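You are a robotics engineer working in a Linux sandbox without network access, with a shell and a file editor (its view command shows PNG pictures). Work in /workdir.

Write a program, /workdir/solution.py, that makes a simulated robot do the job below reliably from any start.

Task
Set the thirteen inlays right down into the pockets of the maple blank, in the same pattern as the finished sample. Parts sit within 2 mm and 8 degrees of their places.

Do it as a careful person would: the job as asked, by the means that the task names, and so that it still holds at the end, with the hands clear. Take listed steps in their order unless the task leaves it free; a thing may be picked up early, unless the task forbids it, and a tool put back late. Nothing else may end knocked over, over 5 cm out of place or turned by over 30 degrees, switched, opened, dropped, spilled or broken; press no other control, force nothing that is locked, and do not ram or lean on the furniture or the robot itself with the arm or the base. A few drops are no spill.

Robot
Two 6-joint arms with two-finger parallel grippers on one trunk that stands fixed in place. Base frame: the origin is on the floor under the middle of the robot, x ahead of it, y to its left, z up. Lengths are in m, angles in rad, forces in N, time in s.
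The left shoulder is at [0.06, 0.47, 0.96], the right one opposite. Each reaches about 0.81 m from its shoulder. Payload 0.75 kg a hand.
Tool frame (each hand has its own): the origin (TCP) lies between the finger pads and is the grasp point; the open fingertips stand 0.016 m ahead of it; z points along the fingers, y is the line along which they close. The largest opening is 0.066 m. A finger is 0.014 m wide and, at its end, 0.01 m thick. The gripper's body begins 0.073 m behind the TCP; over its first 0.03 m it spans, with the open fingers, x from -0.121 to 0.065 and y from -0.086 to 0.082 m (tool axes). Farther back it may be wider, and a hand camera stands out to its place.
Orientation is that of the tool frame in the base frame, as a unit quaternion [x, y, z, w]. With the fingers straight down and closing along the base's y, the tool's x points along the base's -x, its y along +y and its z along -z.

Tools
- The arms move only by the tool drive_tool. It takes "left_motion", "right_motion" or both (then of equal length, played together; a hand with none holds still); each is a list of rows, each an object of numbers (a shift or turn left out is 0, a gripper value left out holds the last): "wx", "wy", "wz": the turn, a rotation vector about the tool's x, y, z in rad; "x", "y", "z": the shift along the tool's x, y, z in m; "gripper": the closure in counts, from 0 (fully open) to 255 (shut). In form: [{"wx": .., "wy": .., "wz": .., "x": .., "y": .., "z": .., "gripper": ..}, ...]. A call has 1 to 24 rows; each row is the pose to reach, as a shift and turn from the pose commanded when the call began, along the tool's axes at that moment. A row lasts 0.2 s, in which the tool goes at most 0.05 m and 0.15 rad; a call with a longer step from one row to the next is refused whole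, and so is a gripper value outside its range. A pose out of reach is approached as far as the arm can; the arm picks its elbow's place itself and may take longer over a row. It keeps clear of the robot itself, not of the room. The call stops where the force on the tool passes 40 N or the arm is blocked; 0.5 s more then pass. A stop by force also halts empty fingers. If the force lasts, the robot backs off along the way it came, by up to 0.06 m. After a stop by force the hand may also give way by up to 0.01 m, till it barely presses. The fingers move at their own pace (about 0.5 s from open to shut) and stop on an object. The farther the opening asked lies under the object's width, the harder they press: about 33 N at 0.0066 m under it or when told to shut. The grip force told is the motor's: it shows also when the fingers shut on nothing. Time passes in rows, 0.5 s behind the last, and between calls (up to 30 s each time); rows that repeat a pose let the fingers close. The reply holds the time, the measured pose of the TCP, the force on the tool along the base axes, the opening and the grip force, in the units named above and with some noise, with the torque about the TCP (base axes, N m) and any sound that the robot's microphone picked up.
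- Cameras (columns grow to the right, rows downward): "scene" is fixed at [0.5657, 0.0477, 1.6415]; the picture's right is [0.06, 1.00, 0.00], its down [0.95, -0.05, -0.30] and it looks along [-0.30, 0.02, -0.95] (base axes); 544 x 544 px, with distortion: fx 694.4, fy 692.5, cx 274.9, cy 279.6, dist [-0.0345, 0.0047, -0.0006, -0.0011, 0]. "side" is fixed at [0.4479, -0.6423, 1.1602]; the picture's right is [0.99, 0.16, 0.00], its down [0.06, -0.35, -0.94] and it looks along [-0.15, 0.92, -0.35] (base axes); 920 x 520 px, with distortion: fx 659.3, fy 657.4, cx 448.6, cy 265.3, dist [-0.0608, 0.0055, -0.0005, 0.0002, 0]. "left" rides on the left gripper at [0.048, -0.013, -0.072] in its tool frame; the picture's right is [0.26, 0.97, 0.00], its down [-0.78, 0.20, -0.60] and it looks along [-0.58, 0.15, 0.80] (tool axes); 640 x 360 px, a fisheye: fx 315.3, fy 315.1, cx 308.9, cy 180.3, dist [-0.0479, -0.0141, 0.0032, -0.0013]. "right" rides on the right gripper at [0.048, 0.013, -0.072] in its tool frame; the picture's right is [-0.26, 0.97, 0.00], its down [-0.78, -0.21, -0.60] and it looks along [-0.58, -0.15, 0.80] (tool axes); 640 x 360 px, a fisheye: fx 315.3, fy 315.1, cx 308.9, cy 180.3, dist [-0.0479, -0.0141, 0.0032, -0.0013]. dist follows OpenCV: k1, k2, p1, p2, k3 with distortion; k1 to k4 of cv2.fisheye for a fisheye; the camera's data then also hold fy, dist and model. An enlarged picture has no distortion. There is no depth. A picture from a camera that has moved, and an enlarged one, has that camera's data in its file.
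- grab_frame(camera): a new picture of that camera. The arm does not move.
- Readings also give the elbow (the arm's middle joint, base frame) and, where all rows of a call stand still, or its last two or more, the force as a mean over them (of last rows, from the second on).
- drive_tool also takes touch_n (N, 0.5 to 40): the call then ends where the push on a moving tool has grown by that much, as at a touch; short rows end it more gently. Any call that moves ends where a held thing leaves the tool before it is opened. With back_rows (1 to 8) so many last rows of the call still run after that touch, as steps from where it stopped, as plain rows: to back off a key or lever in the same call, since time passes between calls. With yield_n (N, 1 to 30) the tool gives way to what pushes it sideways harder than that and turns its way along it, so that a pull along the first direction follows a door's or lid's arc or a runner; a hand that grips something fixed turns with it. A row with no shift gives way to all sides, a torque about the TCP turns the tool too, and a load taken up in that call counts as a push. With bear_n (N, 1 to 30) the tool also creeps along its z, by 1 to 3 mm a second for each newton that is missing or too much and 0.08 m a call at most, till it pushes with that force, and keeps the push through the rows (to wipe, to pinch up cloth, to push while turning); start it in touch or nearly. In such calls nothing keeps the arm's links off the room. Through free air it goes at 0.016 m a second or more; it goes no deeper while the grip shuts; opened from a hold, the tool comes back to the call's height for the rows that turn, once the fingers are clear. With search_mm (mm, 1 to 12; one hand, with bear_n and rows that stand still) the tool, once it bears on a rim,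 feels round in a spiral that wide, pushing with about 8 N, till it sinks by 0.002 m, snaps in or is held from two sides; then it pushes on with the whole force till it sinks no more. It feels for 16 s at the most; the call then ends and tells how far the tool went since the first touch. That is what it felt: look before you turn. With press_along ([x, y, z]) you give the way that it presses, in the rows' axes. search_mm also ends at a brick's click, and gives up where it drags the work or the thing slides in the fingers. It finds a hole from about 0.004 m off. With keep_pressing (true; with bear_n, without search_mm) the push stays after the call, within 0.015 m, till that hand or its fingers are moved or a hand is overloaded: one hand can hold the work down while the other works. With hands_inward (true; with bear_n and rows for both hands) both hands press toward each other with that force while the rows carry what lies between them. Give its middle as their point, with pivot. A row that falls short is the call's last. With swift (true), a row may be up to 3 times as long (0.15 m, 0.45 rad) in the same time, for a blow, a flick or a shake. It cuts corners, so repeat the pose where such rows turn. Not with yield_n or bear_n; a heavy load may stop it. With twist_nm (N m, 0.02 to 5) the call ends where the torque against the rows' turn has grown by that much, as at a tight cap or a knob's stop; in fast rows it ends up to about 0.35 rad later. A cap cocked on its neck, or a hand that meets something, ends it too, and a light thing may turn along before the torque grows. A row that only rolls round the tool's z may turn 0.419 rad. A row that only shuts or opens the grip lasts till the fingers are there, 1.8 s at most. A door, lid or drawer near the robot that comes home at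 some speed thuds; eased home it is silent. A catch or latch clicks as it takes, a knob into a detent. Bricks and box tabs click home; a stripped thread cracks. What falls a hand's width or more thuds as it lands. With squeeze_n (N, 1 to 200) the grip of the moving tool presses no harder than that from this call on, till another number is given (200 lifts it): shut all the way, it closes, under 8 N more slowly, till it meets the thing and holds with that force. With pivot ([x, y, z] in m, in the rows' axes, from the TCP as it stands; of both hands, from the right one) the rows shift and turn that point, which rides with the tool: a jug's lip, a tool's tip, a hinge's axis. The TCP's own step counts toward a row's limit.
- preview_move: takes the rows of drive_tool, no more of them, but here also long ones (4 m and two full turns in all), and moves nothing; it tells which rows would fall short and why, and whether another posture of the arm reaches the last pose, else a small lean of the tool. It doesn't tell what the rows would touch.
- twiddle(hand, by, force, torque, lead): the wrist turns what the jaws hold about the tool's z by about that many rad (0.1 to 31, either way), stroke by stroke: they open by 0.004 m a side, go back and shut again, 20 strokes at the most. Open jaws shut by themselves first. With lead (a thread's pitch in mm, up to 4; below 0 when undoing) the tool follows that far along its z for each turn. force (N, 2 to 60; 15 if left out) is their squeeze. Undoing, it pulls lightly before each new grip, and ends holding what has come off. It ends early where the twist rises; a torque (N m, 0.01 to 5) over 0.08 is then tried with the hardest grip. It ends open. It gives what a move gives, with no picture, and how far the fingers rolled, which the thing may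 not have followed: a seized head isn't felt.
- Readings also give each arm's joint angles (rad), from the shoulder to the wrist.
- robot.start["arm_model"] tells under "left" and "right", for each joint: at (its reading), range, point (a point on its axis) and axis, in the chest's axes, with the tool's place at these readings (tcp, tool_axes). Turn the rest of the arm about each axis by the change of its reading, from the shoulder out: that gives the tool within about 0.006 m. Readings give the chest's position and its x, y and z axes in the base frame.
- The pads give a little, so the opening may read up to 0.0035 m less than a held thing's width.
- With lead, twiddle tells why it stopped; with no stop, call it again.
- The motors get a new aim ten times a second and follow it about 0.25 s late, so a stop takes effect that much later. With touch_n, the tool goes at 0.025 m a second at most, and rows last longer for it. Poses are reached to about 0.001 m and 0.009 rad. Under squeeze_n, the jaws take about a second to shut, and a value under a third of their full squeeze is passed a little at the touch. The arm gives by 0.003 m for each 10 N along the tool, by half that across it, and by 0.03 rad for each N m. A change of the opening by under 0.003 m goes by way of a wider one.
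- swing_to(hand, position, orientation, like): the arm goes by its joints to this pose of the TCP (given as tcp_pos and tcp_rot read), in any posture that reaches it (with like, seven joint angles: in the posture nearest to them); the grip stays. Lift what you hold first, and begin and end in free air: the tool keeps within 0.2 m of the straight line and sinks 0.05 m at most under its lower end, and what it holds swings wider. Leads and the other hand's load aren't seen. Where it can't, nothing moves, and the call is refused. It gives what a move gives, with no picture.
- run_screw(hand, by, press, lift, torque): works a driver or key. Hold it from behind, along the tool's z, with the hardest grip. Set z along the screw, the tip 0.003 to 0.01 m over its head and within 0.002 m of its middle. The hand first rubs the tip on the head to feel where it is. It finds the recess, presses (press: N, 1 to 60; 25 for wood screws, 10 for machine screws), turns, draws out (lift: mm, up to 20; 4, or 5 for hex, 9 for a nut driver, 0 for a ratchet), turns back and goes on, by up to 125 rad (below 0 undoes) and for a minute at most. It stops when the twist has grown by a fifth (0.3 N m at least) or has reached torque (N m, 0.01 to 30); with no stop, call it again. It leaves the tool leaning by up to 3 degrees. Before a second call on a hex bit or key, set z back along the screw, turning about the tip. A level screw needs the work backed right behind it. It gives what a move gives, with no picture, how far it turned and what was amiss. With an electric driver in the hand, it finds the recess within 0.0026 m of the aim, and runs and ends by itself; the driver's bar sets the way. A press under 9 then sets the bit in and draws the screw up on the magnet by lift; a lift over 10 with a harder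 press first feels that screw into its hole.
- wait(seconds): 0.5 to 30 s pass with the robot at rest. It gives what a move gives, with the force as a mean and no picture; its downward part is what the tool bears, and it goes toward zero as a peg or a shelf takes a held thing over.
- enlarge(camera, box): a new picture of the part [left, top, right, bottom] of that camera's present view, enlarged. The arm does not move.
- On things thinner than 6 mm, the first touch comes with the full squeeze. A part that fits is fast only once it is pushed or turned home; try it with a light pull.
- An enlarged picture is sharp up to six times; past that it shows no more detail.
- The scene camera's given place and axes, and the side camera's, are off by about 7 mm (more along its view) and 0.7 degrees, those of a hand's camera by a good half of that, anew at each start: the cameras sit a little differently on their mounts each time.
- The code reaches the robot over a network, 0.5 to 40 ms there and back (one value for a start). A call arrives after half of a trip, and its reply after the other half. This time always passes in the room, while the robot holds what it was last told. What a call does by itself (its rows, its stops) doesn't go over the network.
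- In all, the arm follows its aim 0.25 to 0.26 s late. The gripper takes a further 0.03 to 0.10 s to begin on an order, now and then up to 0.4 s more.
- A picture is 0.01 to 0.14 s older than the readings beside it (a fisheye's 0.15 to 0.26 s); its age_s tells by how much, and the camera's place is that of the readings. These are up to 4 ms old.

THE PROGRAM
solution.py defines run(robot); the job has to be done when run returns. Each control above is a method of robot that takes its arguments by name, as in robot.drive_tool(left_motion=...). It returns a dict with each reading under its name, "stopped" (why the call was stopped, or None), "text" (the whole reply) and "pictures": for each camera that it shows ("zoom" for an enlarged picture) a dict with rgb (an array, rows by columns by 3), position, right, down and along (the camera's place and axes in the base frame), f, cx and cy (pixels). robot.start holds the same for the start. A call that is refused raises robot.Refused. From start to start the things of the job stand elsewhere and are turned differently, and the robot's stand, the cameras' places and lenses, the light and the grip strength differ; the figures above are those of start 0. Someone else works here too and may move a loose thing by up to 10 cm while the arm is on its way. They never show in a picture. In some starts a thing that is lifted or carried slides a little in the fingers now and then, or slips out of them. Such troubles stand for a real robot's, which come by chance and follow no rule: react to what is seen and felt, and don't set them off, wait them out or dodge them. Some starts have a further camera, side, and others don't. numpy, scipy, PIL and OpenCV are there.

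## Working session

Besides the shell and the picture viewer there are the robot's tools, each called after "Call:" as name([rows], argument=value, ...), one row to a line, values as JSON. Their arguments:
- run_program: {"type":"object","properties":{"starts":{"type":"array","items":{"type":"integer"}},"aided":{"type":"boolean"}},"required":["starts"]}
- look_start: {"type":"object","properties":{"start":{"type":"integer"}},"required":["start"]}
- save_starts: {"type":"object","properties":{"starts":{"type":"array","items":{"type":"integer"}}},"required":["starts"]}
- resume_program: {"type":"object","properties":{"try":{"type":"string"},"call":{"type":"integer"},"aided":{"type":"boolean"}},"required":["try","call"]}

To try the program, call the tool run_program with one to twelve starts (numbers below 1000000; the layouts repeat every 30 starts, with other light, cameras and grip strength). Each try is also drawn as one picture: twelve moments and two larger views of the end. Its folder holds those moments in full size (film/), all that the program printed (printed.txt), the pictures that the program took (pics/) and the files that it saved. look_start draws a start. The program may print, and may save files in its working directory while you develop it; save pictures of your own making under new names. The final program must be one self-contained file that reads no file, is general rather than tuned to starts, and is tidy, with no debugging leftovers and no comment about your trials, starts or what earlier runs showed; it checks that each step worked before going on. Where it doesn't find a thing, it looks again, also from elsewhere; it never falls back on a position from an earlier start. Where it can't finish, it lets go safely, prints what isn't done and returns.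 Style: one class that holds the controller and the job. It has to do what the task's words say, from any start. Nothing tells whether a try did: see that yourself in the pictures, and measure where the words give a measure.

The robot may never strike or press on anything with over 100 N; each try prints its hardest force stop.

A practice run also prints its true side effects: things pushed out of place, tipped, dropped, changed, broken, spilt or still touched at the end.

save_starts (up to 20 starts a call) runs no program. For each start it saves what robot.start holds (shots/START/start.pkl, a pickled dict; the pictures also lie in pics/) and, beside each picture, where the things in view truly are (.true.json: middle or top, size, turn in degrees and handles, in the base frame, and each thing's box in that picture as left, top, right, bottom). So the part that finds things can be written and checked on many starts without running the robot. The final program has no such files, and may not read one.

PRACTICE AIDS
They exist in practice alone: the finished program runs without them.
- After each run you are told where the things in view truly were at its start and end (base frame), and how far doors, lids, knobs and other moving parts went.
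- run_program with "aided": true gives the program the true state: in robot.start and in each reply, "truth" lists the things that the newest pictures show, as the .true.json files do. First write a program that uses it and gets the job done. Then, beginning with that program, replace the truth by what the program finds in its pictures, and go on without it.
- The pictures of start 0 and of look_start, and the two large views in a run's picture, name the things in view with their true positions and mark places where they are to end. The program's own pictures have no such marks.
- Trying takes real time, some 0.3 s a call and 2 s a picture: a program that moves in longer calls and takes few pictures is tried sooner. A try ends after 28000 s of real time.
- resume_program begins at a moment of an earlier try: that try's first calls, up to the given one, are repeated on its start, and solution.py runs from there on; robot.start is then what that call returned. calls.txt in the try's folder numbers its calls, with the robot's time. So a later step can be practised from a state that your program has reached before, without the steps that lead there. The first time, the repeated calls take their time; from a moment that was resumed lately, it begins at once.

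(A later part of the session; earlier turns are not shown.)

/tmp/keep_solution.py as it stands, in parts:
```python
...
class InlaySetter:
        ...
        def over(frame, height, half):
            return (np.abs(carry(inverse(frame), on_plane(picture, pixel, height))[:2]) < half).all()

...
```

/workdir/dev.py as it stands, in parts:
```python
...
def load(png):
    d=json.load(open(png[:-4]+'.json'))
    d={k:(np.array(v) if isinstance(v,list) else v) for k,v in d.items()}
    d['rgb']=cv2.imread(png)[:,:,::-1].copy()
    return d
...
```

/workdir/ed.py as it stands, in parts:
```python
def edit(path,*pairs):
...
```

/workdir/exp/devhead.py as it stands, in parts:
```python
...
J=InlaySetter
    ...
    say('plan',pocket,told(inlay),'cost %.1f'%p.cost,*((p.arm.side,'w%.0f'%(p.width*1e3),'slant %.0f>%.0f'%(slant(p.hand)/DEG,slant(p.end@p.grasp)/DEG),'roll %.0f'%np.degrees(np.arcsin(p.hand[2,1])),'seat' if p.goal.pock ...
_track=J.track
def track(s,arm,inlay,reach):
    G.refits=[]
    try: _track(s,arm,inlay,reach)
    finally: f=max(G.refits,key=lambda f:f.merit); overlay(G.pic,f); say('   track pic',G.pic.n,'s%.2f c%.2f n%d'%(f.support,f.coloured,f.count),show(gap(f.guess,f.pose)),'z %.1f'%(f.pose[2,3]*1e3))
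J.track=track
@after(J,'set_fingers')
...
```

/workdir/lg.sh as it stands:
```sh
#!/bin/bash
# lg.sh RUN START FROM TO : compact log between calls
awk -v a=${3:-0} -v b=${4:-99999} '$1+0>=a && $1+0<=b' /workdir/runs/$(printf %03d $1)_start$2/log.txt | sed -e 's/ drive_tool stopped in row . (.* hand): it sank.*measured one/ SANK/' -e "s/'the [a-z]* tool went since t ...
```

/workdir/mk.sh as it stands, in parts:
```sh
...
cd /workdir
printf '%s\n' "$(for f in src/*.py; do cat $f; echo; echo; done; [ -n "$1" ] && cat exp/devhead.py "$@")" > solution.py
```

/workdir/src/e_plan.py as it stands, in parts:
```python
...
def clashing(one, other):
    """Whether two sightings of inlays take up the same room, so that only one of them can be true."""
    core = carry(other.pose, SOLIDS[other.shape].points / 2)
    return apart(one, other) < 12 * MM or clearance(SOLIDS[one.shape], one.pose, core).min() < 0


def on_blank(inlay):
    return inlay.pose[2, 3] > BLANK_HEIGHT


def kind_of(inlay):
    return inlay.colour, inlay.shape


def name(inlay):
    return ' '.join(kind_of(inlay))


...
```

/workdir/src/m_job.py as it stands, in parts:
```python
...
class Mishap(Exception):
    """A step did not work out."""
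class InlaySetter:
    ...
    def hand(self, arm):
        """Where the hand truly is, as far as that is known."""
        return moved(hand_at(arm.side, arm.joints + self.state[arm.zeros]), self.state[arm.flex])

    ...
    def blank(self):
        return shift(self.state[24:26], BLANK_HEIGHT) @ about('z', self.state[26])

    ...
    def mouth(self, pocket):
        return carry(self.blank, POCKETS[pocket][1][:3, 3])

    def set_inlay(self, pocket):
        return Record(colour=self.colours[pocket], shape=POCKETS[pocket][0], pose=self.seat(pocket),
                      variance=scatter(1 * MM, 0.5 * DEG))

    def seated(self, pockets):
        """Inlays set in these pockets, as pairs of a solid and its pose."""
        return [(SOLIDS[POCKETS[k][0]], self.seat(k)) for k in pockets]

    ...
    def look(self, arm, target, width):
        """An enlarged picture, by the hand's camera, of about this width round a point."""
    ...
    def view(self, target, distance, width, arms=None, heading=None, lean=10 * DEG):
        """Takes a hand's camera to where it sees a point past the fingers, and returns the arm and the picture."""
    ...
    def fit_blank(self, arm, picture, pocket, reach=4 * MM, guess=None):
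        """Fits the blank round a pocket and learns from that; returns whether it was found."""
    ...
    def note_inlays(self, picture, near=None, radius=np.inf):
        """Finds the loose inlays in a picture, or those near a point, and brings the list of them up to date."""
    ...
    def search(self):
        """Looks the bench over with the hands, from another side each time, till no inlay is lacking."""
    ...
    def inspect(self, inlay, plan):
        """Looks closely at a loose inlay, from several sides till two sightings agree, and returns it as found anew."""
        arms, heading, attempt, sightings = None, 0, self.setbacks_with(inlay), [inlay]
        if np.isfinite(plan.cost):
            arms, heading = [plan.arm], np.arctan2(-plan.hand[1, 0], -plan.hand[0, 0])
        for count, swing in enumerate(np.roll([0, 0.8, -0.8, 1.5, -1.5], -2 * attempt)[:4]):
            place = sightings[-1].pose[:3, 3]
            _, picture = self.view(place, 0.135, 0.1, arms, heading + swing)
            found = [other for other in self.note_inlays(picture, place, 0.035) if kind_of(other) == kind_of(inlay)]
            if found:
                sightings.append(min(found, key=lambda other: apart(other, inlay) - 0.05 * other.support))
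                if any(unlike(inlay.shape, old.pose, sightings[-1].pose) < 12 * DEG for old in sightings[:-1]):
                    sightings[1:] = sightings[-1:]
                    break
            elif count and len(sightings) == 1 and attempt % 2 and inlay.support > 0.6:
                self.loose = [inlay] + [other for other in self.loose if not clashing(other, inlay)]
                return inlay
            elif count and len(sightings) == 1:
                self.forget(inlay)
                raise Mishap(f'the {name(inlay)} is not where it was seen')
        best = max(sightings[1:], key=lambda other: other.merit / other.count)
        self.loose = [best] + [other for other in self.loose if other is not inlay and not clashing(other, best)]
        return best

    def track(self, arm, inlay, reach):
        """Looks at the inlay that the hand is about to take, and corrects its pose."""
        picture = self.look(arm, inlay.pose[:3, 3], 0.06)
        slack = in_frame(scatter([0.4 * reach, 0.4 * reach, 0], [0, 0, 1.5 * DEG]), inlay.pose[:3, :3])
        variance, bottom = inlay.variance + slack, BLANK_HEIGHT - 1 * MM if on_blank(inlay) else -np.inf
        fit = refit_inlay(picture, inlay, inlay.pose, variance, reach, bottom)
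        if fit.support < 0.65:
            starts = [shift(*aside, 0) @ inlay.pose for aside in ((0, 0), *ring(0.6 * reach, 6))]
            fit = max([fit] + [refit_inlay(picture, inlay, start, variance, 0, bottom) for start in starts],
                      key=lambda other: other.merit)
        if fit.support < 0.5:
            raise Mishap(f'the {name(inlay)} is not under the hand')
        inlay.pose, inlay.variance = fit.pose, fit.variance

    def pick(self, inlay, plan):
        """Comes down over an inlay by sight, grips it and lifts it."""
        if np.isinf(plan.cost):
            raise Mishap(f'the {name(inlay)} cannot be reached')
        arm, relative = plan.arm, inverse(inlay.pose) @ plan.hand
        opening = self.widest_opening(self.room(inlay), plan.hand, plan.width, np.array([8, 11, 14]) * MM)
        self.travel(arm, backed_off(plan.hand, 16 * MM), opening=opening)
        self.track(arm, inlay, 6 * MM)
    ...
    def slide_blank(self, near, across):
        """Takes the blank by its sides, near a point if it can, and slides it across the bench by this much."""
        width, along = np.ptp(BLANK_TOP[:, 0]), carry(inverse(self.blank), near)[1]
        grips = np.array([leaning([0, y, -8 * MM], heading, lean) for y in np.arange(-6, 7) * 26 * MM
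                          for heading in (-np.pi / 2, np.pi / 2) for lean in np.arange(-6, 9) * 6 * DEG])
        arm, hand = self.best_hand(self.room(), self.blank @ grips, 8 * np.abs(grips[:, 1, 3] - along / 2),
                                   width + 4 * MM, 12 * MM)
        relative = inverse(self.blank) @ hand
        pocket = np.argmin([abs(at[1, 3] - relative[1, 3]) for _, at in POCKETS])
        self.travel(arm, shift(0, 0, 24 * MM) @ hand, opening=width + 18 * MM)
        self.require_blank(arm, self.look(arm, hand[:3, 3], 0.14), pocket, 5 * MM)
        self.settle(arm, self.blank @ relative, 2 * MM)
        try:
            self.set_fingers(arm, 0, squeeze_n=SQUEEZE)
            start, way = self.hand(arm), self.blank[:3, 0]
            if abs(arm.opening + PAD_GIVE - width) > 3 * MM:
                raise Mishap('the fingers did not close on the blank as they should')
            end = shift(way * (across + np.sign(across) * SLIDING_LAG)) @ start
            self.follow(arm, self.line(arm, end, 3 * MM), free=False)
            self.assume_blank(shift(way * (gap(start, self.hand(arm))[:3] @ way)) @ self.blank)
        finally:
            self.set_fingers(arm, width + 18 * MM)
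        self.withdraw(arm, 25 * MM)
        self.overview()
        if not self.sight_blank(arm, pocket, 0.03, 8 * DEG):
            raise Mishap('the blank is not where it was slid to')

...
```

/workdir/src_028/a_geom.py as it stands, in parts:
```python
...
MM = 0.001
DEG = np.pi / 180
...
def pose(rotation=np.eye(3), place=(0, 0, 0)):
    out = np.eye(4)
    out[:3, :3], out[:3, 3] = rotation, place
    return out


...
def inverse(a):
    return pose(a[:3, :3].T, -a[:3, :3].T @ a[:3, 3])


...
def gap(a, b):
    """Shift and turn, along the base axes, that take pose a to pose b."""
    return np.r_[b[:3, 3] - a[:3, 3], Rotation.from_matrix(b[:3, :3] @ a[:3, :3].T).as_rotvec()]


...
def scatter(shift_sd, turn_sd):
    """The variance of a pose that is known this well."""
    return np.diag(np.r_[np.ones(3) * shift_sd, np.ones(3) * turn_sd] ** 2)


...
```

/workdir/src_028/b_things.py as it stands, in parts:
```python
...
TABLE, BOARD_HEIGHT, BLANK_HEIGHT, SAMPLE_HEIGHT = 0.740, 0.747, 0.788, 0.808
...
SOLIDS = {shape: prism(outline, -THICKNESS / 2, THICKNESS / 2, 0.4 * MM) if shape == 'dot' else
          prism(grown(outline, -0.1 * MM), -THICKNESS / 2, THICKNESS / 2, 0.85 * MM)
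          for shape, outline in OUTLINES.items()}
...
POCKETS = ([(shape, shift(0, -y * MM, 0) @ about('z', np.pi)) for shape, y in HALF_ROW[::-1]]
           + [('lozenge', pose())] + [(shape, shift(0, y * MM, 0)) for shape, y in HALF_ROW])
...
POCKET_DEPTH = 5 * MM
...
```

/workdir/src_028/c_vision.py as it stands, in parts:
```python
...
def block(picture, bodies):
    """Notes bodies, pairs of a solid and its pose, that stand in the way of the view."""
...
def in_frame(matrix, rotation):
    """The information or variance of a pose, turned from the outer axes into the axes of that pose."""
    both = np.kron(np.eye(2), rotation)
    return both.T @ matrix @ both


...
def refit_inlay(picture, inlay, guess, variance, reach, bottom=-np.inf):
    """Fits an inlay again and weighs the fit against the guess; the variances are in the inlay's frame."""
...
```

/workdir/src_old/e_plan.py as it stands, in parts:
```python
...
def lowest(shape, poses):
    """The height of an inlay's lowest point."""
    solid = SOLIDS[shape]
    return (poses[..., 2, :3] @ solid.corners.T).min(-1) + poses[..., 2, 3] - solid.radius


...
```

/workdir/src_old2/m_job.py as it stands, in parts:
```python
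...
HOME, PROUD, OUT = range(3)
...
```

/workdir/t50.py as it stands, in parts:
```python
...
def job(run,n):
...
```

View /tmp/m.png

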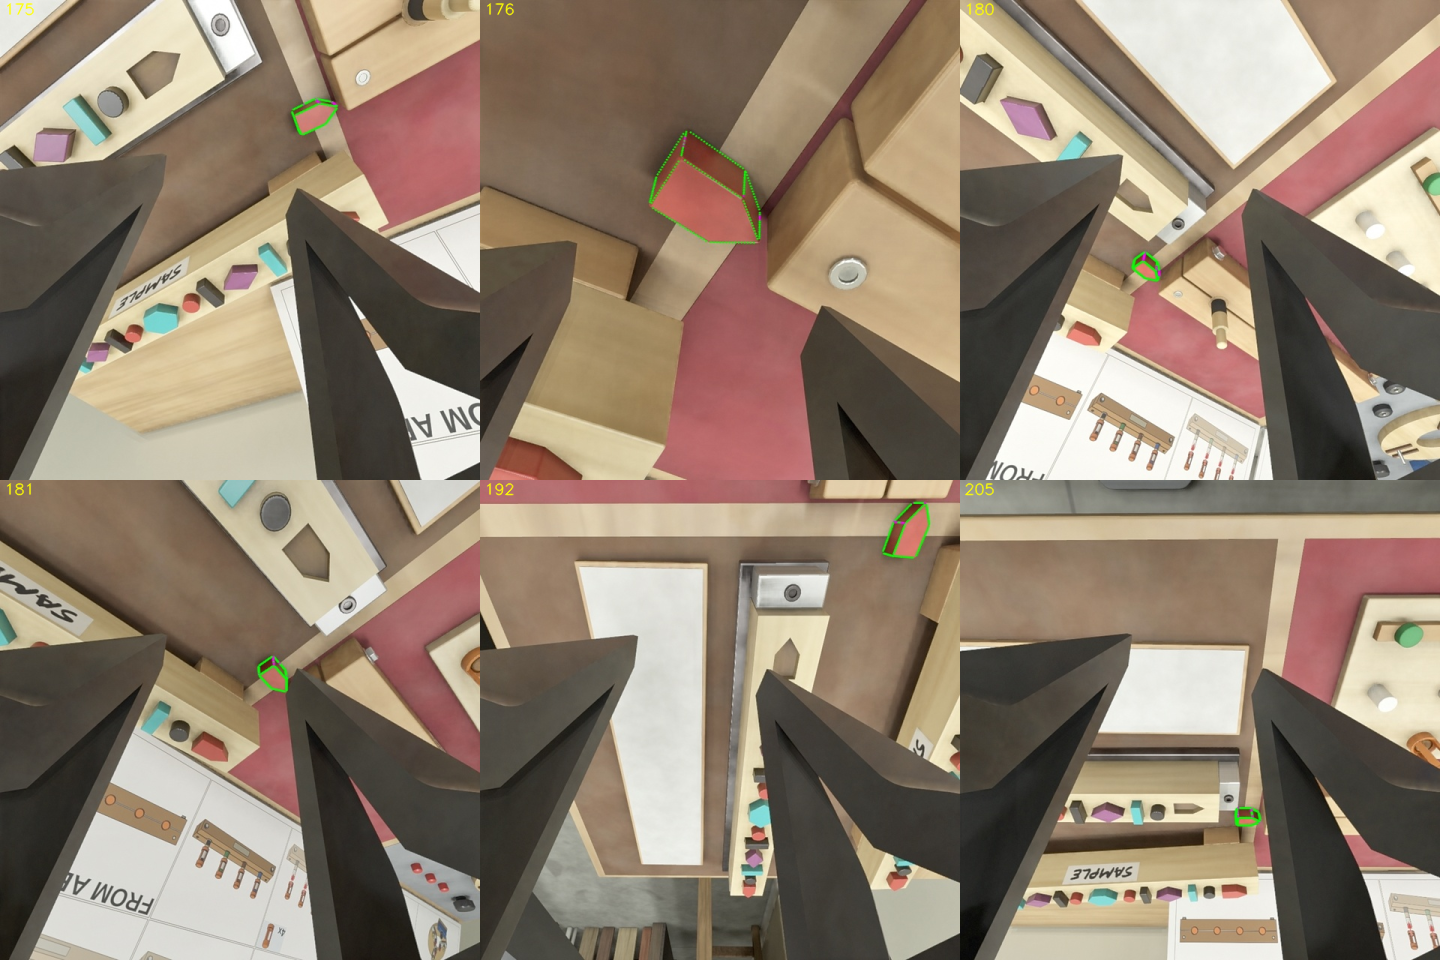

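```bash
cd /workdir; ./lg.sh 29 296 540 608 | grep -v "survey\|overview\|blank pic" | cut -c1-150 | tail -32; python3 - <<'EOF'
import pickle,numpy as np
np.set_printoptions(precision=3,suppress=True,linewidth=200)
f=open('/workdir/runs/029_start296/calls.pkl','rb')
while True:
    try: d=pickle.load(f)
    except EOFError: break
    if 604<=d['n']<=609: print(d['n'],d['t'],d['who'],d['q'],d['hand'][:3,3],d['o'],len(d['rows'] or []),d['stopped'])
EOF
grep -h "left the tool" runs/02[0-9]_start*/log.txt | grep -v MISHAP | wc -l; grep "left the tool" runs/02[0-8]_start*/log.txt | grep -v MISHAP | sed 's/: the held.*//; s/  */ /g; s/runs.//; s/log.txt://; s/! drive_tool stopped//'
```

```text
 552 1187 off (3.0 -1.2 17.5) tilt 20.1
 554 1189 held pic 156 True s0.79 c1.00 n52 first [-0.0 -0.0 0.0 |0.0 -0.1 -0.0] o10.9
 554 1189 off (0.7 -2.4 12.3) tilt 19.5
 555 1195 ENTER dot 7 left sl18 tilt13 wend0 down11 pull11 aim (-1.5 -0.0 0.0) F [-10. 0. 5.]
 556 1195 RESULT (-0.1 0.2 0.5) tilt 0.4
 557 1196 fingers 24.0 -> 24.0 hand (457.8 6.9 790.1)
 561 1204 HOME 7 pic 158 s0.99 c1.00 n30 [-0.0 -0.2 -0.1 |0.5 -0.7 0.0]
 561 1204 plan 11 black dot (375.9 -35.7 753.5) t0 y171 s0.99 cost 0.1 left w12 slant 6>6 roll 0 seat
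 563 1210 found pic 159 black dot (376.7 -36.5 753.5) t0 y171 s0.93
 563 1210 plan 11 black dot (376.7 -36.5 753.5) t0 y171 s0.93 cost 0.1 left w12 slant 6>6 roll 0 seat
 565 1215 track pic 160 s0.84 c1.00 n50 [-0.3 0.9 -0.1 |0.0 -0.0 0.5] z 753.4
 571 1223 track pic 161 s0.78 c1.00 n51 [0.7 -1.1 -0.0 |-0.0 -0.0 0.0] z 753.4
 572 1224 fingers 0.0 -> 11.1 hand (378.6 -35.6 754.1)
 576 1236 held pic 162 True s0.66 c1.00 n50 first [-0.5 0.1 -0.3 |-0.0 0.0 0.0] o11.1
 576 1236 off (-0.9 0.9 19.3) tilt 0.6
 581 1252 held pic 163 True s0.71 c1.00 n51 first [-0.1 -0.0 0.1 |-0.0 0.1 0.0] o11.1
 581 1252 off (4.1 -2.1 18.0) tilt 20.1
 583 1254 held pic 164 True s0.64 c1.00 n52 first [0.0 -0.0 -0.1 |0.0 0.0 -0.0] o11.1
 583 1254 off (0.4 -2.0 13.6) tilt 19.5
 584 1261 ENTER dot 11 left sl6 tilt13 wend0 down16 pull16 aim (-1.5 0.0 0.0) F [-7. 1. 5.]
 585 1261 RESULT (0.3 -0.1 -0.2) tilt 0.3
 586 1262 fingers 24.0 -> 23.6 hand (457.5 92.3 788.8)
 590 1271 HOME 11 pic 166 s0.98 c1.00 n30 [-0.0 -0.1 -0.3 |0.8 -0.4 0.0]
 590 1271 plan 12 red arrow (379.6 170.8 751.0) t26 y-131 s0.84 cost 0.9 left w14 slant 13>6 roll -10 seat
 592 1277 found pic 167 red arrow (382.0 169.1 751.4) t28 y-131 s0.94
 592 1277 plan 12 red arrow (382.0 169.1 751.4) t28 y-131 s0.94 cost 0.9 left w14 slant 15>6 roll -10 seat
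 594 1282 track pic 168 s0.95 c1.00 n97 [-0.8 -0.3 0.7 |-0.6 -0.8 -0.0] z 752.1
 602 1295 track pic 169 s0.90 c1.00 n97 [-0.9 2.0 -0.6 |0.1 -0.0 0.1] z 751.5
 604 1297 track pic 170 s0.91 c1.00 n97 [1.1 -0.7 0.2 |-0.0 -0.0 0.2] z 751.7
 605 1298 fingers 0.0 -> 13.1 hand (377.3 173.6 751.7)
 607 1305 ! drive_tool stopped in row 24 (left hand): the held thing left the tool; the commanded pose is now the measured one []
 607 1305 MISHAP the left arm stopped: stopped in row 24 (left hand): the held thing left the tool; the commanded pose is now the measured one
605 1298.5 ['call', 'set_fingers', 'pick', 'take'] [-0.684  0.517  1.944 -0.283  0.538  0.274] [0.377 0.174 0.752] 0.0131 1 None
606 1299.8 ['call', 'withdraw', 'pick', 'take'] [-0.681  0.483  1.944 -0.267  0.571  0.262] [0.378 0.174 0.765] 0.0131 4 None
607 1305.3 ['call', 'travel', 'insert', 'insert'] [-0.716  0.658  1.346 -0.026  1.066 -2.08 ] [0.451 0.118 0.824] 0.0 24 stopped in row 24 (left hand): the held thing left the tool; the commanded pose is now the measured one
608 1306.9 ['call', 'withdraw', 'free_hands', 'advance'] [-0.712  0.595  1.339 -0.031  1.103 -2.075] [0.453 0.117 0.858] 0.0041 5 None
609 1308.1 ['call', 'park', 'park_both', 'overview'] [-0.721  0.44   1.347 -0.031  1.105 -2.08 ] [0.455 0.11  0.938] 0.0041 3 None
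34
020_start128/ 418 775  in row 3 (left hand)
020_start128/ 594 1107  in row 8 (left hand)
021_start153/ 361 778  in row 10 (left hand)
021_start154/ 229 527  in row 13 (left hand)
021_start156/ 138 299  in row 18 (right hand)
021_start172/ 85 206  in row 8 (right hand)
021_start174/ 393 893  in row 1 (right hand)
021_start174/ 394 894  in row 1 (right hand)
022_start187/ 149 318  in row 1 (right hand)
022_start204/ 244 534  in row 5 (right hand)
022_start204/ 485 1030  in row 3 (right hand)
022_start207/ 392 820  in row 10 (left hand)
023_start234/ 411 969  in row 8 (right hand)
024_start147/ 155 406  in row 1 (right hand)
027_start287/ 134 314  in row 16 (right hand)
027_start292/ 387 817  in row 3 (right hand)
028_start296/ 110 267  in row 15 (right hand)
028_start296/ 424 928  in row 21 (right hand)
028_start298/ 552 1159  in row 11 (left hand)
028_start307/ 568 1250  in row 4 (left hand)
028_start307/ 674 1420  in row 1 (left hand)
028_start310/ 222 487  in row 8 (left hand)
028_start314/ 682 1445  in row 16 (left hand)
```

```bash
cd /workdir; cat > t51.py <<'EOF'
import glob,re,numpy as np
rows=[]
for f in sorted(glob.glob('runs/029_start*/log.txt')):
    L=open(f).read().split('\n'); ov=None; over={}; hand=None
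    for i,l in enumerate(L):
        m=re.search(r'overview pic (\d+)',l)
        if m: ov=m.group(1); over={}; hand=None
        m=re.search(r'found pic (\d+) (\w+ \w+) \((\S+) (\S+) (\S+)\) t(\d+)',l)
        if m and float(m.group(5))>788:
            r=(m.group(2),np.array(m.group(3,4,5),float),int(m.group(6)),m.group(1))
            if m.group(1)==ov: over[m.group(2)]=r
            else: hand=r
        m=re.search(r'(clearing|plan).*cost (\S+) (\w+) w(\d+) slant (\d+)\S* roll (\S+)',l)
        if m: pl=m.group(2,4,5,6)
        m=re.search(r'track pic.* z (\S+)',l)
        if m: z=float(m.group(1))
        m=re.search(r'fingers 0.0 -> (\S+) hand \((\S+) (\S+) (\S+)\)',l)
        if m and hand and hand[0] in over and z>788:
            nxt=' '.join(L[i+1:i+4]); ok='MISHAP' not in nxt
            d=over[hand[0]][1]-hand[1]
            rows.append((ok,np.hypot(*d[:2]),hand[0].split()[1]))
            print(f[14:17],l.split()[0],hand[0].split()[1],'t%d'%hand[2],'d(%.0f %.0f)'%tuple(d[:2]),'z%.0f>%.0f'%(hand[1][2],z),'c%s w%s sl%s r%s'%pl,'o'+m.group(1),'OK' if ok else 'x'); hand=None
for lo,hi in ((0,2),(2,3.5),(3.5,5),(5,99)):
    s=[r[0] for r in rows if lo<=r[1]<hi]; print(lo,hi,len(s),np.mean(s))
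EOF
python3 t51.py | awk '{printf "%s%s", $0, (NR%2?"   |   ":"\n")}'
```

```text
211 286 dot t49 d(2 -3) z795>789 c0.8 w22 sl36 r0 o21.0 OK   |   211 318 dot t41 d(4 1) z795>793 c0.4 w12 sl29 r-8 o0.0 x
211 341 dot t55 d(3 1) z794>790 c3.5 w22 sl42 r0 o21.0 OK   |   211 358 dot t55 d(4 -0) z794>793 c0.4 w12 sl31 r3 o11.0 OK
211 600 dot t39 d(0 -2) z795>794 c0.3 w12 sl17 r-9 o0.1 x   |   223 459 bar t90 d(1 3) z792>792 c1.2 w22 sl48 r0 o21.1 OK
223 572 dot t50 d(2 2) z795>790 c0.5 w22 sl30 r0 o21.0 OK   |   223 589 dot t48 d(2 4) z795>794 c1.4 w12 sl18 r-17 o11.3 OK
294 184 dot t51 d(4 0) z795>790 c4.2 w22 sl48 r0 o20.9 OK   |   294 203 dot t58 d(6 -2) z794>792 c2.6 w12 sl26 r4 o10.3 OK
294 404 dot t53 d(5 -3) z794>790 c3.7 w14 sl49 r8 o13.5 OK   |   294 438 dot t63 d(11 -5) z794>794 c3.3 w12 sl39 r-5 o0.0 x
294 460 dot t61 d(4 -4) z794>794 c5.9 w12 sl31 r-8 o0.1 x   |   294 494 dot t50 d(7 -4) z795>792 c2.9 w12 sl32 r-13 o0.0 x
294 517 dot t59 d(8 -3) z794>793 c5.0 w12 sl29 r-15 o0.0 x   |   294 552 dot t56 d(7 -3) z794>792 c3.8 w12 sl31 r-12 o0.5 x
294 584 dot t53 d(7 -5) z794>792 c3.6 w12 sl35 r-13 o0.0 x   |   294 621 dot t51 d(7 -3) z795>792 c3.9 w12 sl35 r-11 o0.2 x
294 649 dot t57 d(7 -6) z794>792 c6.3 w12 sl36 r-12 o0.0 x   |   294 672 dot t41 d(8 -8) z795>791 c3.5 w12 sl44 r-3 o0.0 x
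294 692 dot t45 d(6 -5) z795>794 c3.3 w12 sl51 r-1 o0.0 x   |   294 718 dot t35 d(7 -6) z795>792 c3.9 w12 sl44 r4 o0.1 x
294 773 dot t45 d(9 -6) z795>793 c5.4 w12 sl51 r3 o0.0 x   |   294 799 dot t40 d(7 -7) z795>792 c3.8 w12 sl44 r3 o0.2 x
294 821 dot t50 d(6 -7) z795>794 c4.2 w12 sl52 r-0 o0.5 x   |   294 855 dot t42 d(10 -9) z795>791 c5.4 w12 sl43 r6 o0.0 x
294 896 dot t58 d(6 -9) z794>792 c12.5 w12 sl48 r23 o0.3 x   |   294 1090 dot t42 d(0 -3) z795>793 c1.4 w12 sl29 r2 o11.0 OK
294 1344 dot t49 d(5 0) z795>789 c0.4 w22 sl30 r0 o20.8 OK   |   294 1367 dot t47 d(7 -2) z795>792 c0.3 w12 sl29 r-2 o11.0 OK
294 1400 dot t90 d(3 -1) z794>794 c8.7 w12 sl55 r-8 o0.0 x   |   294 1492 dot t90 d(1 -1) z794>794 c3.6 w12 sl42 r-5 o10.7 OK
295 137 dot t41 d(-1 1) z795>794 c1.1 w12 sl4 r1 o0.1 x   |   295 158 dot t32 d(-0 -0) z794>793 c0.2 w12 sl9 r5 o10.6 OK
295 380 bar t90 d(3 -0) z792>792 c1.3 w22 sl48 r-0 o20.9 OK   |   295 472 arrow t43 d(5 -0) z796>793 c3.9 w26 sl36 r6 o25.6 OK
296 238 dot t45 d(0 3) z795>794 c0.5 w12 sl17 r-9 o10.9 OK   |   296 382 dot t46 d(-0 0) z795>794 c0.2 w12 sl22 r1 o10.9 OK
296 482 dot t57 d(1 2) z794>790 c0.7 w22 sl30 r0 o21.0 OK   |   296 505 dot t44 d(1 -0) z795>794 c0.5 w12 sl15 r14 o11.2 OK
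298 168 dot t43 d(2 2) z795>792 c2.2 w12 sl27 r-11 o0.0 x   |   298 194 dot t55 d(2 1) z794>793 c2.9 w12 sl28 r-13 o0.0 x
298 217 dot t52 d(2 -0) z795>789 c1.7 w22 sl42 r0 o21.1 OK   |   298 238 dot t54 d(3 -0) z794>793 c2.1 w12 sl24 r-1 o10.9 OK
298 340 dot t47 d(2 3) z795>793 c0.5 w12 sl12 r-11 o0.0 x   |   298 539 dot t39 d(2 0) z795>793 c1.8 w12 sl32 r19 o11.2 OK
298 744 dot t49 d(5 -4) z795>793 c2.4 w12 sl38 r-5 o0.0 x   |   298 1179 arrow t26 d(-1 0) z795>794 c1.1 w14 sl28 r26 o13.0 OK
303 199 dot t59 d(1 2) z794>792 c1.5 w12 sl29 r-7 o11.1 OK   |   303 353 dot t39 d(0 -2) z795>793 c0.2 w12 sl21 r-1 o10.9 OK
303 478 dot t38 d(2 -0) z795>794 c0.9 w12 sl50 r2 o10.7 OK   |   303 666 dot t42 d(5 -0) z795>794 c1.4 w12 sl23 r-23 o10.8 OK
303 780 bar t90 d(-1 -1) z792>792 c2.8 w22 sl55 r7 o21.2 OK   |   307 229 bar t13 d(4 -1) z795>792 c0.5 w8 sl23 r-0 o6.6 OK
307 344 dot t63 d(4 2) z794>790 c4.4 w22 sl49 r-8 o21.7 OK   |   307 363 dot t54 d(3 0) z794>793 c2.9 w12 sl31 r9 o10.8 OK
307 536 bar t16 d(4 -1) z795>793 c0.4 w8 sl34 r-1 o7.1 OK   |   307 874 dot t34 d(6 -0) z795>794 c1.0 w12 sl45 r14 o11.6 OK
307 1173 diamond t24 d(3 2) z795>792 c1.0 w15 sl32 r8 o14.5 OK   |   307 1364 bar t16 d(4 -2) z795>797 c0.5 w8 sl26 r1 o6.7 OK
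307 1465 bar t90 d(0 0) z792>792 c3.8 w22 sl48 r0 o21.0 OK   |   308 389 dot t32 d(3 2) z794>794 c4.5 w12 sl54 r-14 o0.1 x
308 419 dot t37 d(3 2) z795>791 c3.6 w12 sl35 r0 o10.8 x   |   308 598 dot t41 d(3 -4) z795>791 c3.0 w12 sl41 r8 o0.1 x
308 639 dot t90 d(0 -3) z794>794 c5.2 w13 sl35 r-0 o11.9 OK   |   310 174 dot t35 d(4 -2) z795>794 c2.5 w12 sl27 r-15 o0.8 x
310 200 dot t31 d(1 2) z794>790 c1.5 w14 sl48 r0 o12.9 OK   |   310 220 dot t32 d(3 -0) z794>794 c0.9 w12 sl26 r-17 o11.1 OK
310 320 bar t0 d(-1 2) z794>795 c1.7 w8 sl43 r-9 o6.9 OK   |   310 453 dot t47 d(-2 2) z795>793 c0.5 w12 sl15 r-11 o0.2 x
310 489 dot t46 d(3 0) z795>791 c1.6 w12 sl22 r-8 o11.1 OK   |   310 623 dot t35 d(2 -0) z795>793 c2.4 w12 sl37 r2 o10.1 x
310 652 dot t41 d(5 -2) z795>792 c2.5 w12 sl37 r-1 o10.5 OK   |   310 779 dot t31 d(2 -1) z794>789 c3.3 w22 sl48 r0 o21.1 OK
310 797 dot t31 d(2 -0) z794>793 c1.1 w12 sl26 r-10 o11.1 x   |   310 820 dot t58 d(1 -1) z794>792 c2.7 w12 sl28 r-10 o11.1 OK
314 138 dot t55 d(8 2) z794>793 c1.1 w12 sl14 r12 o0.0 x   |   314 216 dot t90 d(-1 -2) z794>794 c1.7 w12 sl26 r10 o10.9 OK
314 239 diamond t17 d(4 2) z795>794 c0.7 w15 sl39 r15 o13.9 OK   |   314 425 dot t51 d(2 4) z795>792 c3.5 w12 sl59 r-12 o0.0 x
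314 450 dot t90 d(7 2) z794>792 c1.4 w12 sl36 r5 o0.0 x   |   314 469 dot t90 d(3 -3) z794>792 c1.4 w12 sl36 r-5 o0.0 x
314 488 dot t90 d(2 -3) z794>792 c1.4 w12 sl36 r-5 o0.0 x   |   314 521 dot t90 d(5 -1) z794>792 c1.5 w12 sl36 r5 o0.0 x
314 543 dot t90 d(7 2) z794>792 c1.5 w12 sl36 r5 o0.1 x   |   314 569 dot t90 d(6 0) z794>792 c1.4 w12 sl36 r-5 o0.2 x
314 734 diamond t27 d(2 6) z795>793 c1.7 w15 sl36 r-17 o14.3 OK   |   314 886 dot t90 d(7 2) z794>794 c1.4 w12 sl42 r-5 o0.0 x
314 951 dot t90 d(9 8) z794>794 c1.9 w12 sl48 r3 o10.8 OK   |   322 265 diamond t22 d(2 -1) z795>791 c0.9 w15 sl29 r-9 o14.0 OK
322 332 dot t53 d(5 1) z794>794 c1.1 w12 sl17 r17 o11.0 OK   |   322 472 dot t37 d(6 2) z795>792 c1.5 w12 sl48 r-18 o0.0 x
322 510 dot t39 d(8 2) z795>792 c1.9 w12 sl43 r-17 o0.0 x   |   322 547 dot t90 d(5 -3) z794>792 c1.4 w12 sl36 r5 o0.0 x
322 579 dot t90 d(5 -3) z794>791 c1.5 w12 sl42 r-5 o0.1 x   |   322 613 dot t90 d(5 -4) z794>792 c1.6 w12 sl36 r5 o0.1 x
322 640 dot t90 d(6 -6) z794>792 c1.5 w12 sl36 r5 o0.0 x   |   322 675 dot t90 d(4 -2) z794>791 c1.6 w12 sl42 r5 o0.1 x
322 713 dot t90 d(4 -4) z794>790 c2.9 w12 sl53 r-3 o0.0 x   |   322 899 dot t90 d(5 5) z794>791 c3.0 w12 sl45 r14 o0.0 x
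322 924 dot t90 d(6 -6) z794>794 c3.7 w12 sl53 r-3 o10.2 x   |   322 948 dot t90 d(6 -4) z794>794 c6.8 w13 sl51 r8 o0.0 x
322 974 dot t90 d(6 -5) z794>794 c5.3 w13 sl50 r0 o11.8 OK   |   322 1147 dot t57 d(4 -1) z794>794 c8.0 w12 sl30 r-30 o0.0 x
322 1169 dot t56 d(1 -1) z794>789 c5.4 w22 sl49 r8 o21.3 x   |   322 1244 bar t18 d(4 -3) z795>790 c1.5 w22 sl45 r11 o0.0 x
322 1271 bar t7 d(3 -0) z793>789 c3.7 w22 sl50 r9 o21.4 x   |   322 1310 bar t29 d(6 -0) z796>794 c10.6 w12 sl35 r-34 o0.1 x
322 1340 bar t0 d(9 1) z794>790 c7.2 w25 sl55 r-7 o24.5 x   |   322 1392 dot t60 d(1 1) z794>791 c5.3 w25 sl48 r0 o23.7 OK
322 1411 bar t10 d(4 -1) z793>794 c9.1 w12 sl47 r-23 o0.0 x   |   322 1463 bar t7 d(3 0) z793>791 c4.6 w22 sl53 r-16 o0.1 x
322 1510 bar t0 d(7 -4) z794>789 c2.6 w15 sl48 r0 o14.4 OK   |   322 1533 bar t0 d(7 -2) z794>791 c4.7 w22 sl46 r16 o0.0 x
322 1575 bar t0 d(8 -1) z794>794 c5.6 w22 sl52 r-14 o0.1 x   |   322 1646 bar t0 d(8 -1) z794>790 c10.2 w22 sl52 r14 o0.0 x
322 1676 bar t0 d(11 1) z794>794 c6.7 w12 sl55 r-24 o0.0 x   |   322 1730 bar t12 d(7 -4) z794>795 c10.0 w12 sl59 r-23 o0.1 x
322 1774 bar t0 d(11 -1) z794>792 c6.1 w8 sl46 r-16 o0.2 x   |   0 2 18 0.8333333333333334
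2 3.5 26 0.6153846153846154   |   3.5 5 22 0.5454545454545454
5 99 53 0.20754716981132076   |   
```

```bash
cd /workdir; ls shots/22/pics; python3 -c "
import json,glob
d=json.load(open(glob.glob('shots/22/pics/*scene.true.json')[0]))
t=d if isinstance(d,list) else d
print(json.dumps(t)[:900])
"; PYTHONPATH=. python3 - <<'EOF'
from ed import edit
edit('src/e_plan.py','''    return inlay.pose[2, 3] > BLANK_HEIGHT
''','''    return inlay.pose[2, 3] > BLANK_HEIGHT - POCKET_DEPTH
''')
edit('src/m_job.py',
'''    def set_inlay(self, pocket):
''','''    def pocket_near(self, place):
        return min(range(len(POCKETS)), key=lambda k: np.linalg.norm(self.mouth(k) - place))

    def set_inlay(self, pocket):
''',
'''        relative = inverse(self.blank) @ hand
        pocket = np.argmin([abs(at[1, 3] - relative[1, 3]) for _, at in POCKETS])
''','''        relative, pocket = inverse(self.blank) @ hand, self.pocket_near(hand[:3, 3])
''',
'''        self.loose = [best] + [other for other in self.loose if other is not inlay and not clashing(other, best)]
        return best

    def track(self, arm, inlay, reach):
        """Looks at the inlay that the hand is about to take, and corrects its pose."""
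        picture = self.look(arm, inlay.pose[:3, 3], 0.06)
        slack = in_frame(scatter([0.4 * reach, 0.4 * reach, 0], [0, 0, 1.5 * DEG]), inlay.pose[:3, :3])
        variance, bottom = inlay.variance + slack, BLANK_HEIGHT - 1 * MM if on_blank(inlay) else -np.inf
        fit = refit_inlay(picture, inlay, inlay.pose, variance, reach, bottom)
''','''        self.loose = [best] + [other for other in self.loose if other is not inlay and not clashing(other, best)]
        if on_blank(best):
            self.fathom(best)
        return best

    def fathom(self, inlay):
        """Finds how deep a stray inlay has sunk into the blank's pockets, by looking at it from two sides."""
        inlay.variance = scatter(3 * MM, 5 * DEG)
        for heading in (0.9, -0.9):
            arm, picture = self.view(inlay.pose[:3, 3], 0.135, 0.12, heading=heading, lean=15 * DEG)
            self.refit_loose(arm, picture, inlay, 7 * MM)

    def refit_loose(self, arm, picture, inlay, reach):
        """Corrects a loose inlay's pose, against the blank if it lies on that; returns whether it is seen."""
        slack, bottom = 0.4 * reach, -np.inf
        if on_blank(inlay):
            at, pocket = inverse(self.blank) @ inlay.pose, self.pocket_near(inlay.pose[:3, 3])
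            block(picture, [(SOLIDS[inlay.shape], inlay.pose)])
            if self.fit_blank(arm, picture, pocket, 4 * MM):
                inlay.pose, slack = self.blank @ at, 0.6 * MM
            picture.bodies[-1:], bottom = self.seated(self.done), BLANK_HEIGHT - 1 * MM
        variance = inlay.variance + in_frame(scatter([slack, slack, 0], [0, 0, 1.5 * DEG]), inlay.pose[:3, :3])
        fit = refit_inlay(picture, inlay, inlay.pose, variance, reach, bottom)
''',
'''        if fit.support < 0.5:
            raise Mishap(f'the {name(inlay)} is not under the hand')
        inlay.pose, inlay.variance = fit.pose, fit.variance
''','''        if fit.support > 0.5:
            inlay.pose, inlay.variance = fit.pose, fit.variance
        return fit.support > 0.5

    def track(self, arm, inlay, reach):
        """Looks at the inlay that the hand is about to take, and corrects its pose."""
        picture = self.look(arm, inlay.pose[:3, 3], 0.11 if on_blank(inlay) else 0.06)
        if not self.refit_loose(arm, picture, inlay, reach):
            raise Mishap(f'the {name(inlay)} is not under the hand')
''')
edit('exp/devhead.py','''_track=J.track
def track(s,arm,inlay,reach):
    G.refits=[]
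    try: _track(s,arm,inlay,reach)
''','''_track=J.refit_loose
def track(s,arm,picture,inlay,reach):
    G.refits=[]
    try: return _track(s,arm,picture,inlay,reach)
''','J.track=track','J.refit_loose=track')
EOF
cat > t52.py <<'EOF'
from t50 import *
import sys
# offline: start from the inspect sighting, refit with the earlier check pictures (the inlay has not been touched between)
for f in sorted(glob.glob('runs/029_start*/log.txt')):
    run=f.split('/')[1]; L=open(f).read().split('\n')
    for i,l in enumerate(L):
        if 'ASKEW' not in l: continue
        seq=[]
        for k in L[i+1:]:
            if 'PRESSED' in k: seq=[]
            if 'HOME' in k or 'track' in k: break
            seq.append(k)
        outs=[int(m.group(1)) for k in seq for m in [re.search(r'(?:OUT|PROUD) \d+ pic (\d+)',k)] if m]
        kind=tuple(re.search(r"'(\w+)', '(\w+)'",l).groups())
        fs=[m for k in seq for m in [re.search(r'found pic (\d+) %s %s \((\S+) (\S+) (79\S+)\)'%kind,k)] if m]
        if len(outs)<3 or len(fs)<2: continue
        n=int(fs[-1].group(1)); j,arm,p=job(run,n); xs=[x for x in j.note_inlays(p,np.array(fs[-1].group(2,3,4),float)*MM,.02) if kind_of(x)==kind]
        if not xs: continue
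        x=xs[0]; at=inverse(j.blank)@x.pose; at0=at.copy(); x.variance=scatter(3*MM,5*DEG); row=[]
        for m in [outs[-2],outs[-1],outs[-3],n]:
            j,arm,p=job(run,m); x.pose=j.blank@at; ok=j.refit_loose(arm,p,x,7*MM); new=inverse(j.blank)@x.pose
            row.append('%s%.1f'%('' if ok else '!',np.linalg.norm(gap(at,new)[:3])*1e3)); at=new
        k=j.pocket_near(x.pose[:3,3]); sd=np.sqrt(np.diag(in_frame(x.variance,x.pose[:3,:3].T)))[2]
        print(run[9:],n,kind[1],*row,'shift',(gap(at0,at)[:3]*1e3).round(1),'t%.0f>%.0f'%tuple(np.degrees(np.arccos(abs(a[2,2]))) for a in (at0,at)),'low %.1f sd %.1f'%(lowest(x.shape,at)*1e3,sd*1e3),flush=True)
EOF
time python3 t52.py
```

```text
000_left.json
000_left.png
000_left.true.json
000_right.json
000_right.png
000_right.true.json
000_scene.json
000_scene.png
000_scene.true.json
000_side.json
000_side.png
000_side.true.json
{"time_s": 0.0, "things": [{"name": "red arrow inlay", "centre": [0.505, 0.112, 0.753], "size": [0.026, 0.014, 0.013], "yaw": -103.0, "tilt": 0, "foot_top_z": [0.747, 0.76], "box": [287, 416, 306, 435]}, {"name": "black dot inlay", "centre": [0.469, 0.124, 0.753], "size": [0.012, 0.012, 0.013], "yaw": 116.0, "tilt": 0, "foot_top_z": [0.747, 0.76], "box": [311, 400, 321, 411]}, {"name": "teal bar inlay", "centre": [0.5, -0.044, 0.753], "size": [0.008, 0.022, 0.013], "yaw": 1.0, "tilt": 0, "foot_top_z": [0.747, 0.76], "box": [188, 358, 206, 372]}, {"name": "purple diamond inlay", "centre": [0.447, -0.09, 0.753], "size": [0.028, 0.018, 0.013], "yaw": 117.0, "tilt": 0, "foot_top_z": [0.747, 0.76], "box": [179, 310, 199, 324]}, {"name": "black bar inlay", "centre": [0.409, 0.216, 0.746], "size": [0.008, 0.022, 0.013], "yaw": 31.0, "tilt": 0, "foot_top_z": [0.74, 0.753], "box": [387, 396, 405,
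211 74 dot 2.3 1.2 0.2 0.3 shift [ 0.6 -0.5 -2.7] t47>44 low -4.7 sd 0.4
211 157 dot 2.3 0.8 0.2 0.3 shift [ 0.6  0.9 -3. ] t39>41 low -5.0 sd 0.4
223 160 dot 2.8 1.2 0.3 0.5 shift [ 1.5  2.7 -2.4] t44>44 low -4.4 sd 0.4
294 248 dot 3.3 0.8 0.4 0.3 shift [-1.1 -0.8 -2.9] t42>45 low -4.9 sd 0.3
294 316 dot 1.5 2.6 0.1 0.5 shift [ 1.2  3.1 -2.5] t49>51 low -4.5 sd 0.5
295 40 dot 2.9 0.3 0.2 0.2 shift [-0.3  1.2 -2.9] t41>44 low -4.9 sd 0.3
295 110 bar 2.3 0.9 0.1 0.2 shift [ 1.8 -0.9  0.2] t90>89 low 0.0 sd 0.4
295 127 arrow 4.8 1.9 0.1 0.2 shift [ 4.1 -1.3 -3.8] t43>47 low -5.2 sd 0.4
296 69 dot 1.9 1.4 0.1 0.0 shift [ 0.   1.2 -2.6] t45>46 low -4.6 sd 0.4
296 108 dot 3.2 0.5 0.1 0.0 shift [-0.8 -1.5 -2.6] t46>47 low -4.6 sd 0.4
296 135 dot 1.5 1.7 0.1 0.0 shift [ 1.2  0.4 -2.5] t57>50 low -4.6 sd 0.6
298 40 dot 2.0 1.5 0.1 0.1 shift [ 1.8  1.4 -2.6] t43>43 low -4.6 sd 0.5
298 78 dot 1.6 2.1 0.1 0.1 shift [ 1.4  1.7 -2.9] t47>49 low -4.8 sd 0.4
298 129 dot 9.0 3.4 0.6 0.2 shift [11.3 -3.8 -2.6] t39>38 low -4.6 sd 0.5
298 185 dot 5.7 0.8 0.2 0.5 shift [ 4.7 -3.1 -2.7] t49>48 low -4.7 sd 0.4
303 41 dot 1.6 !0.0 3.6 4.5 shift [ 2.6  2.2 -2.6] t51>52 low -4.6 sd 0.6
303 87 dot 4.3 0.5 0.2 0.3 shift [ 1.4 -2.8 -3.2] t39>38 low -5.2 sd 0.4
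303 119 dot 3.7 1.3 0.0 0.1 shift [ 2.9 -1.1 -3.1] t38>35 low -5.0 sd 0.2
303 171 dot 2.9 2.0 0.1 0.1 shift [ 3.9 -0.9 -2.7] t42>43 low -4.7 sd 0.5
307 241 dot 3.1 2.2 0.3 0.1 shift [ 4.6 -0.8 -3. ] t34>33 low -4.9 sd 0.4
308 107 dot 4.5 1.6 0.2 0.2 shift [ 3.2  4.5 -2.9] t32>32 low -5.0 sd 0.5
308 154 dot 4.0 1.0 0.4 0.0 shift [ 2.9 -2.9 -2.9] t41>41 low -4.9 sd 0.5
310 43 dot 5.4 0.6 0.2 0.2 shift [ 4.8 -1.1 -3.1] t35>34 low -5.0 sd 0.5
310 74 bar 1.6 1.4 0.3 0.2 shift [0.  1.4 0.3] t0>1 low 0.2 sd 0.4
310 113 dot 2.9 0.3 0.6 0.3 shift [ 2.5  0.7 -2.3] t47>48 low -4.3 sd 0.5
310 156 dot 2.8 1.2 0.3 0.2 shift [ 2.5 -0.2 -2.8] t35>44 low -4.8 sd 0.3
314 40 dot 2.6 2.5 0.4 0.3 shift [ 4.   1.5 -2.6] t55>46 low -4.8 sd 0.4
314 111 dot 2.4 0.8 0.1 0.3 shift [ 2.1  0.8 -1.9] t51>51 low -4.0 sd 0.3
314 167 dot 3.3 1.7 0.2 0.2 shift [ 3.9 -0.2 -3. ] t35>34 low -5.0 sd 0.5
314 181 diamond 2.1 1.3 0.4 0.3 shift [ 1.3 -0.1 -3.1] t27>24 low -4.8 sd 0.5
322 71 diamond 2.2 1.6 0.4 0.5 shift [ 1.4 -1.2 -2.6] t22>23 low -4.8 sd 0.5
322 85 dot 3.8 2.4 0.3 0.1 shift [ 5.2  0.2 -2.3] t53>50 low -4.4 sd 0.5
322 118 dot 2.0 5.0 0.2 0.1 shift [ 6.   1.4 -2.7] t37>42 low -4.8 sd 0.3
322 269 dot 1.6 3.1 0.3 0.1 shift [ 3.6 -1.6 -1.9] t57>58 low -3.9 sd 0.5
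real	1m53.722s
user	1m47.121s
sys	0m0.822s
```

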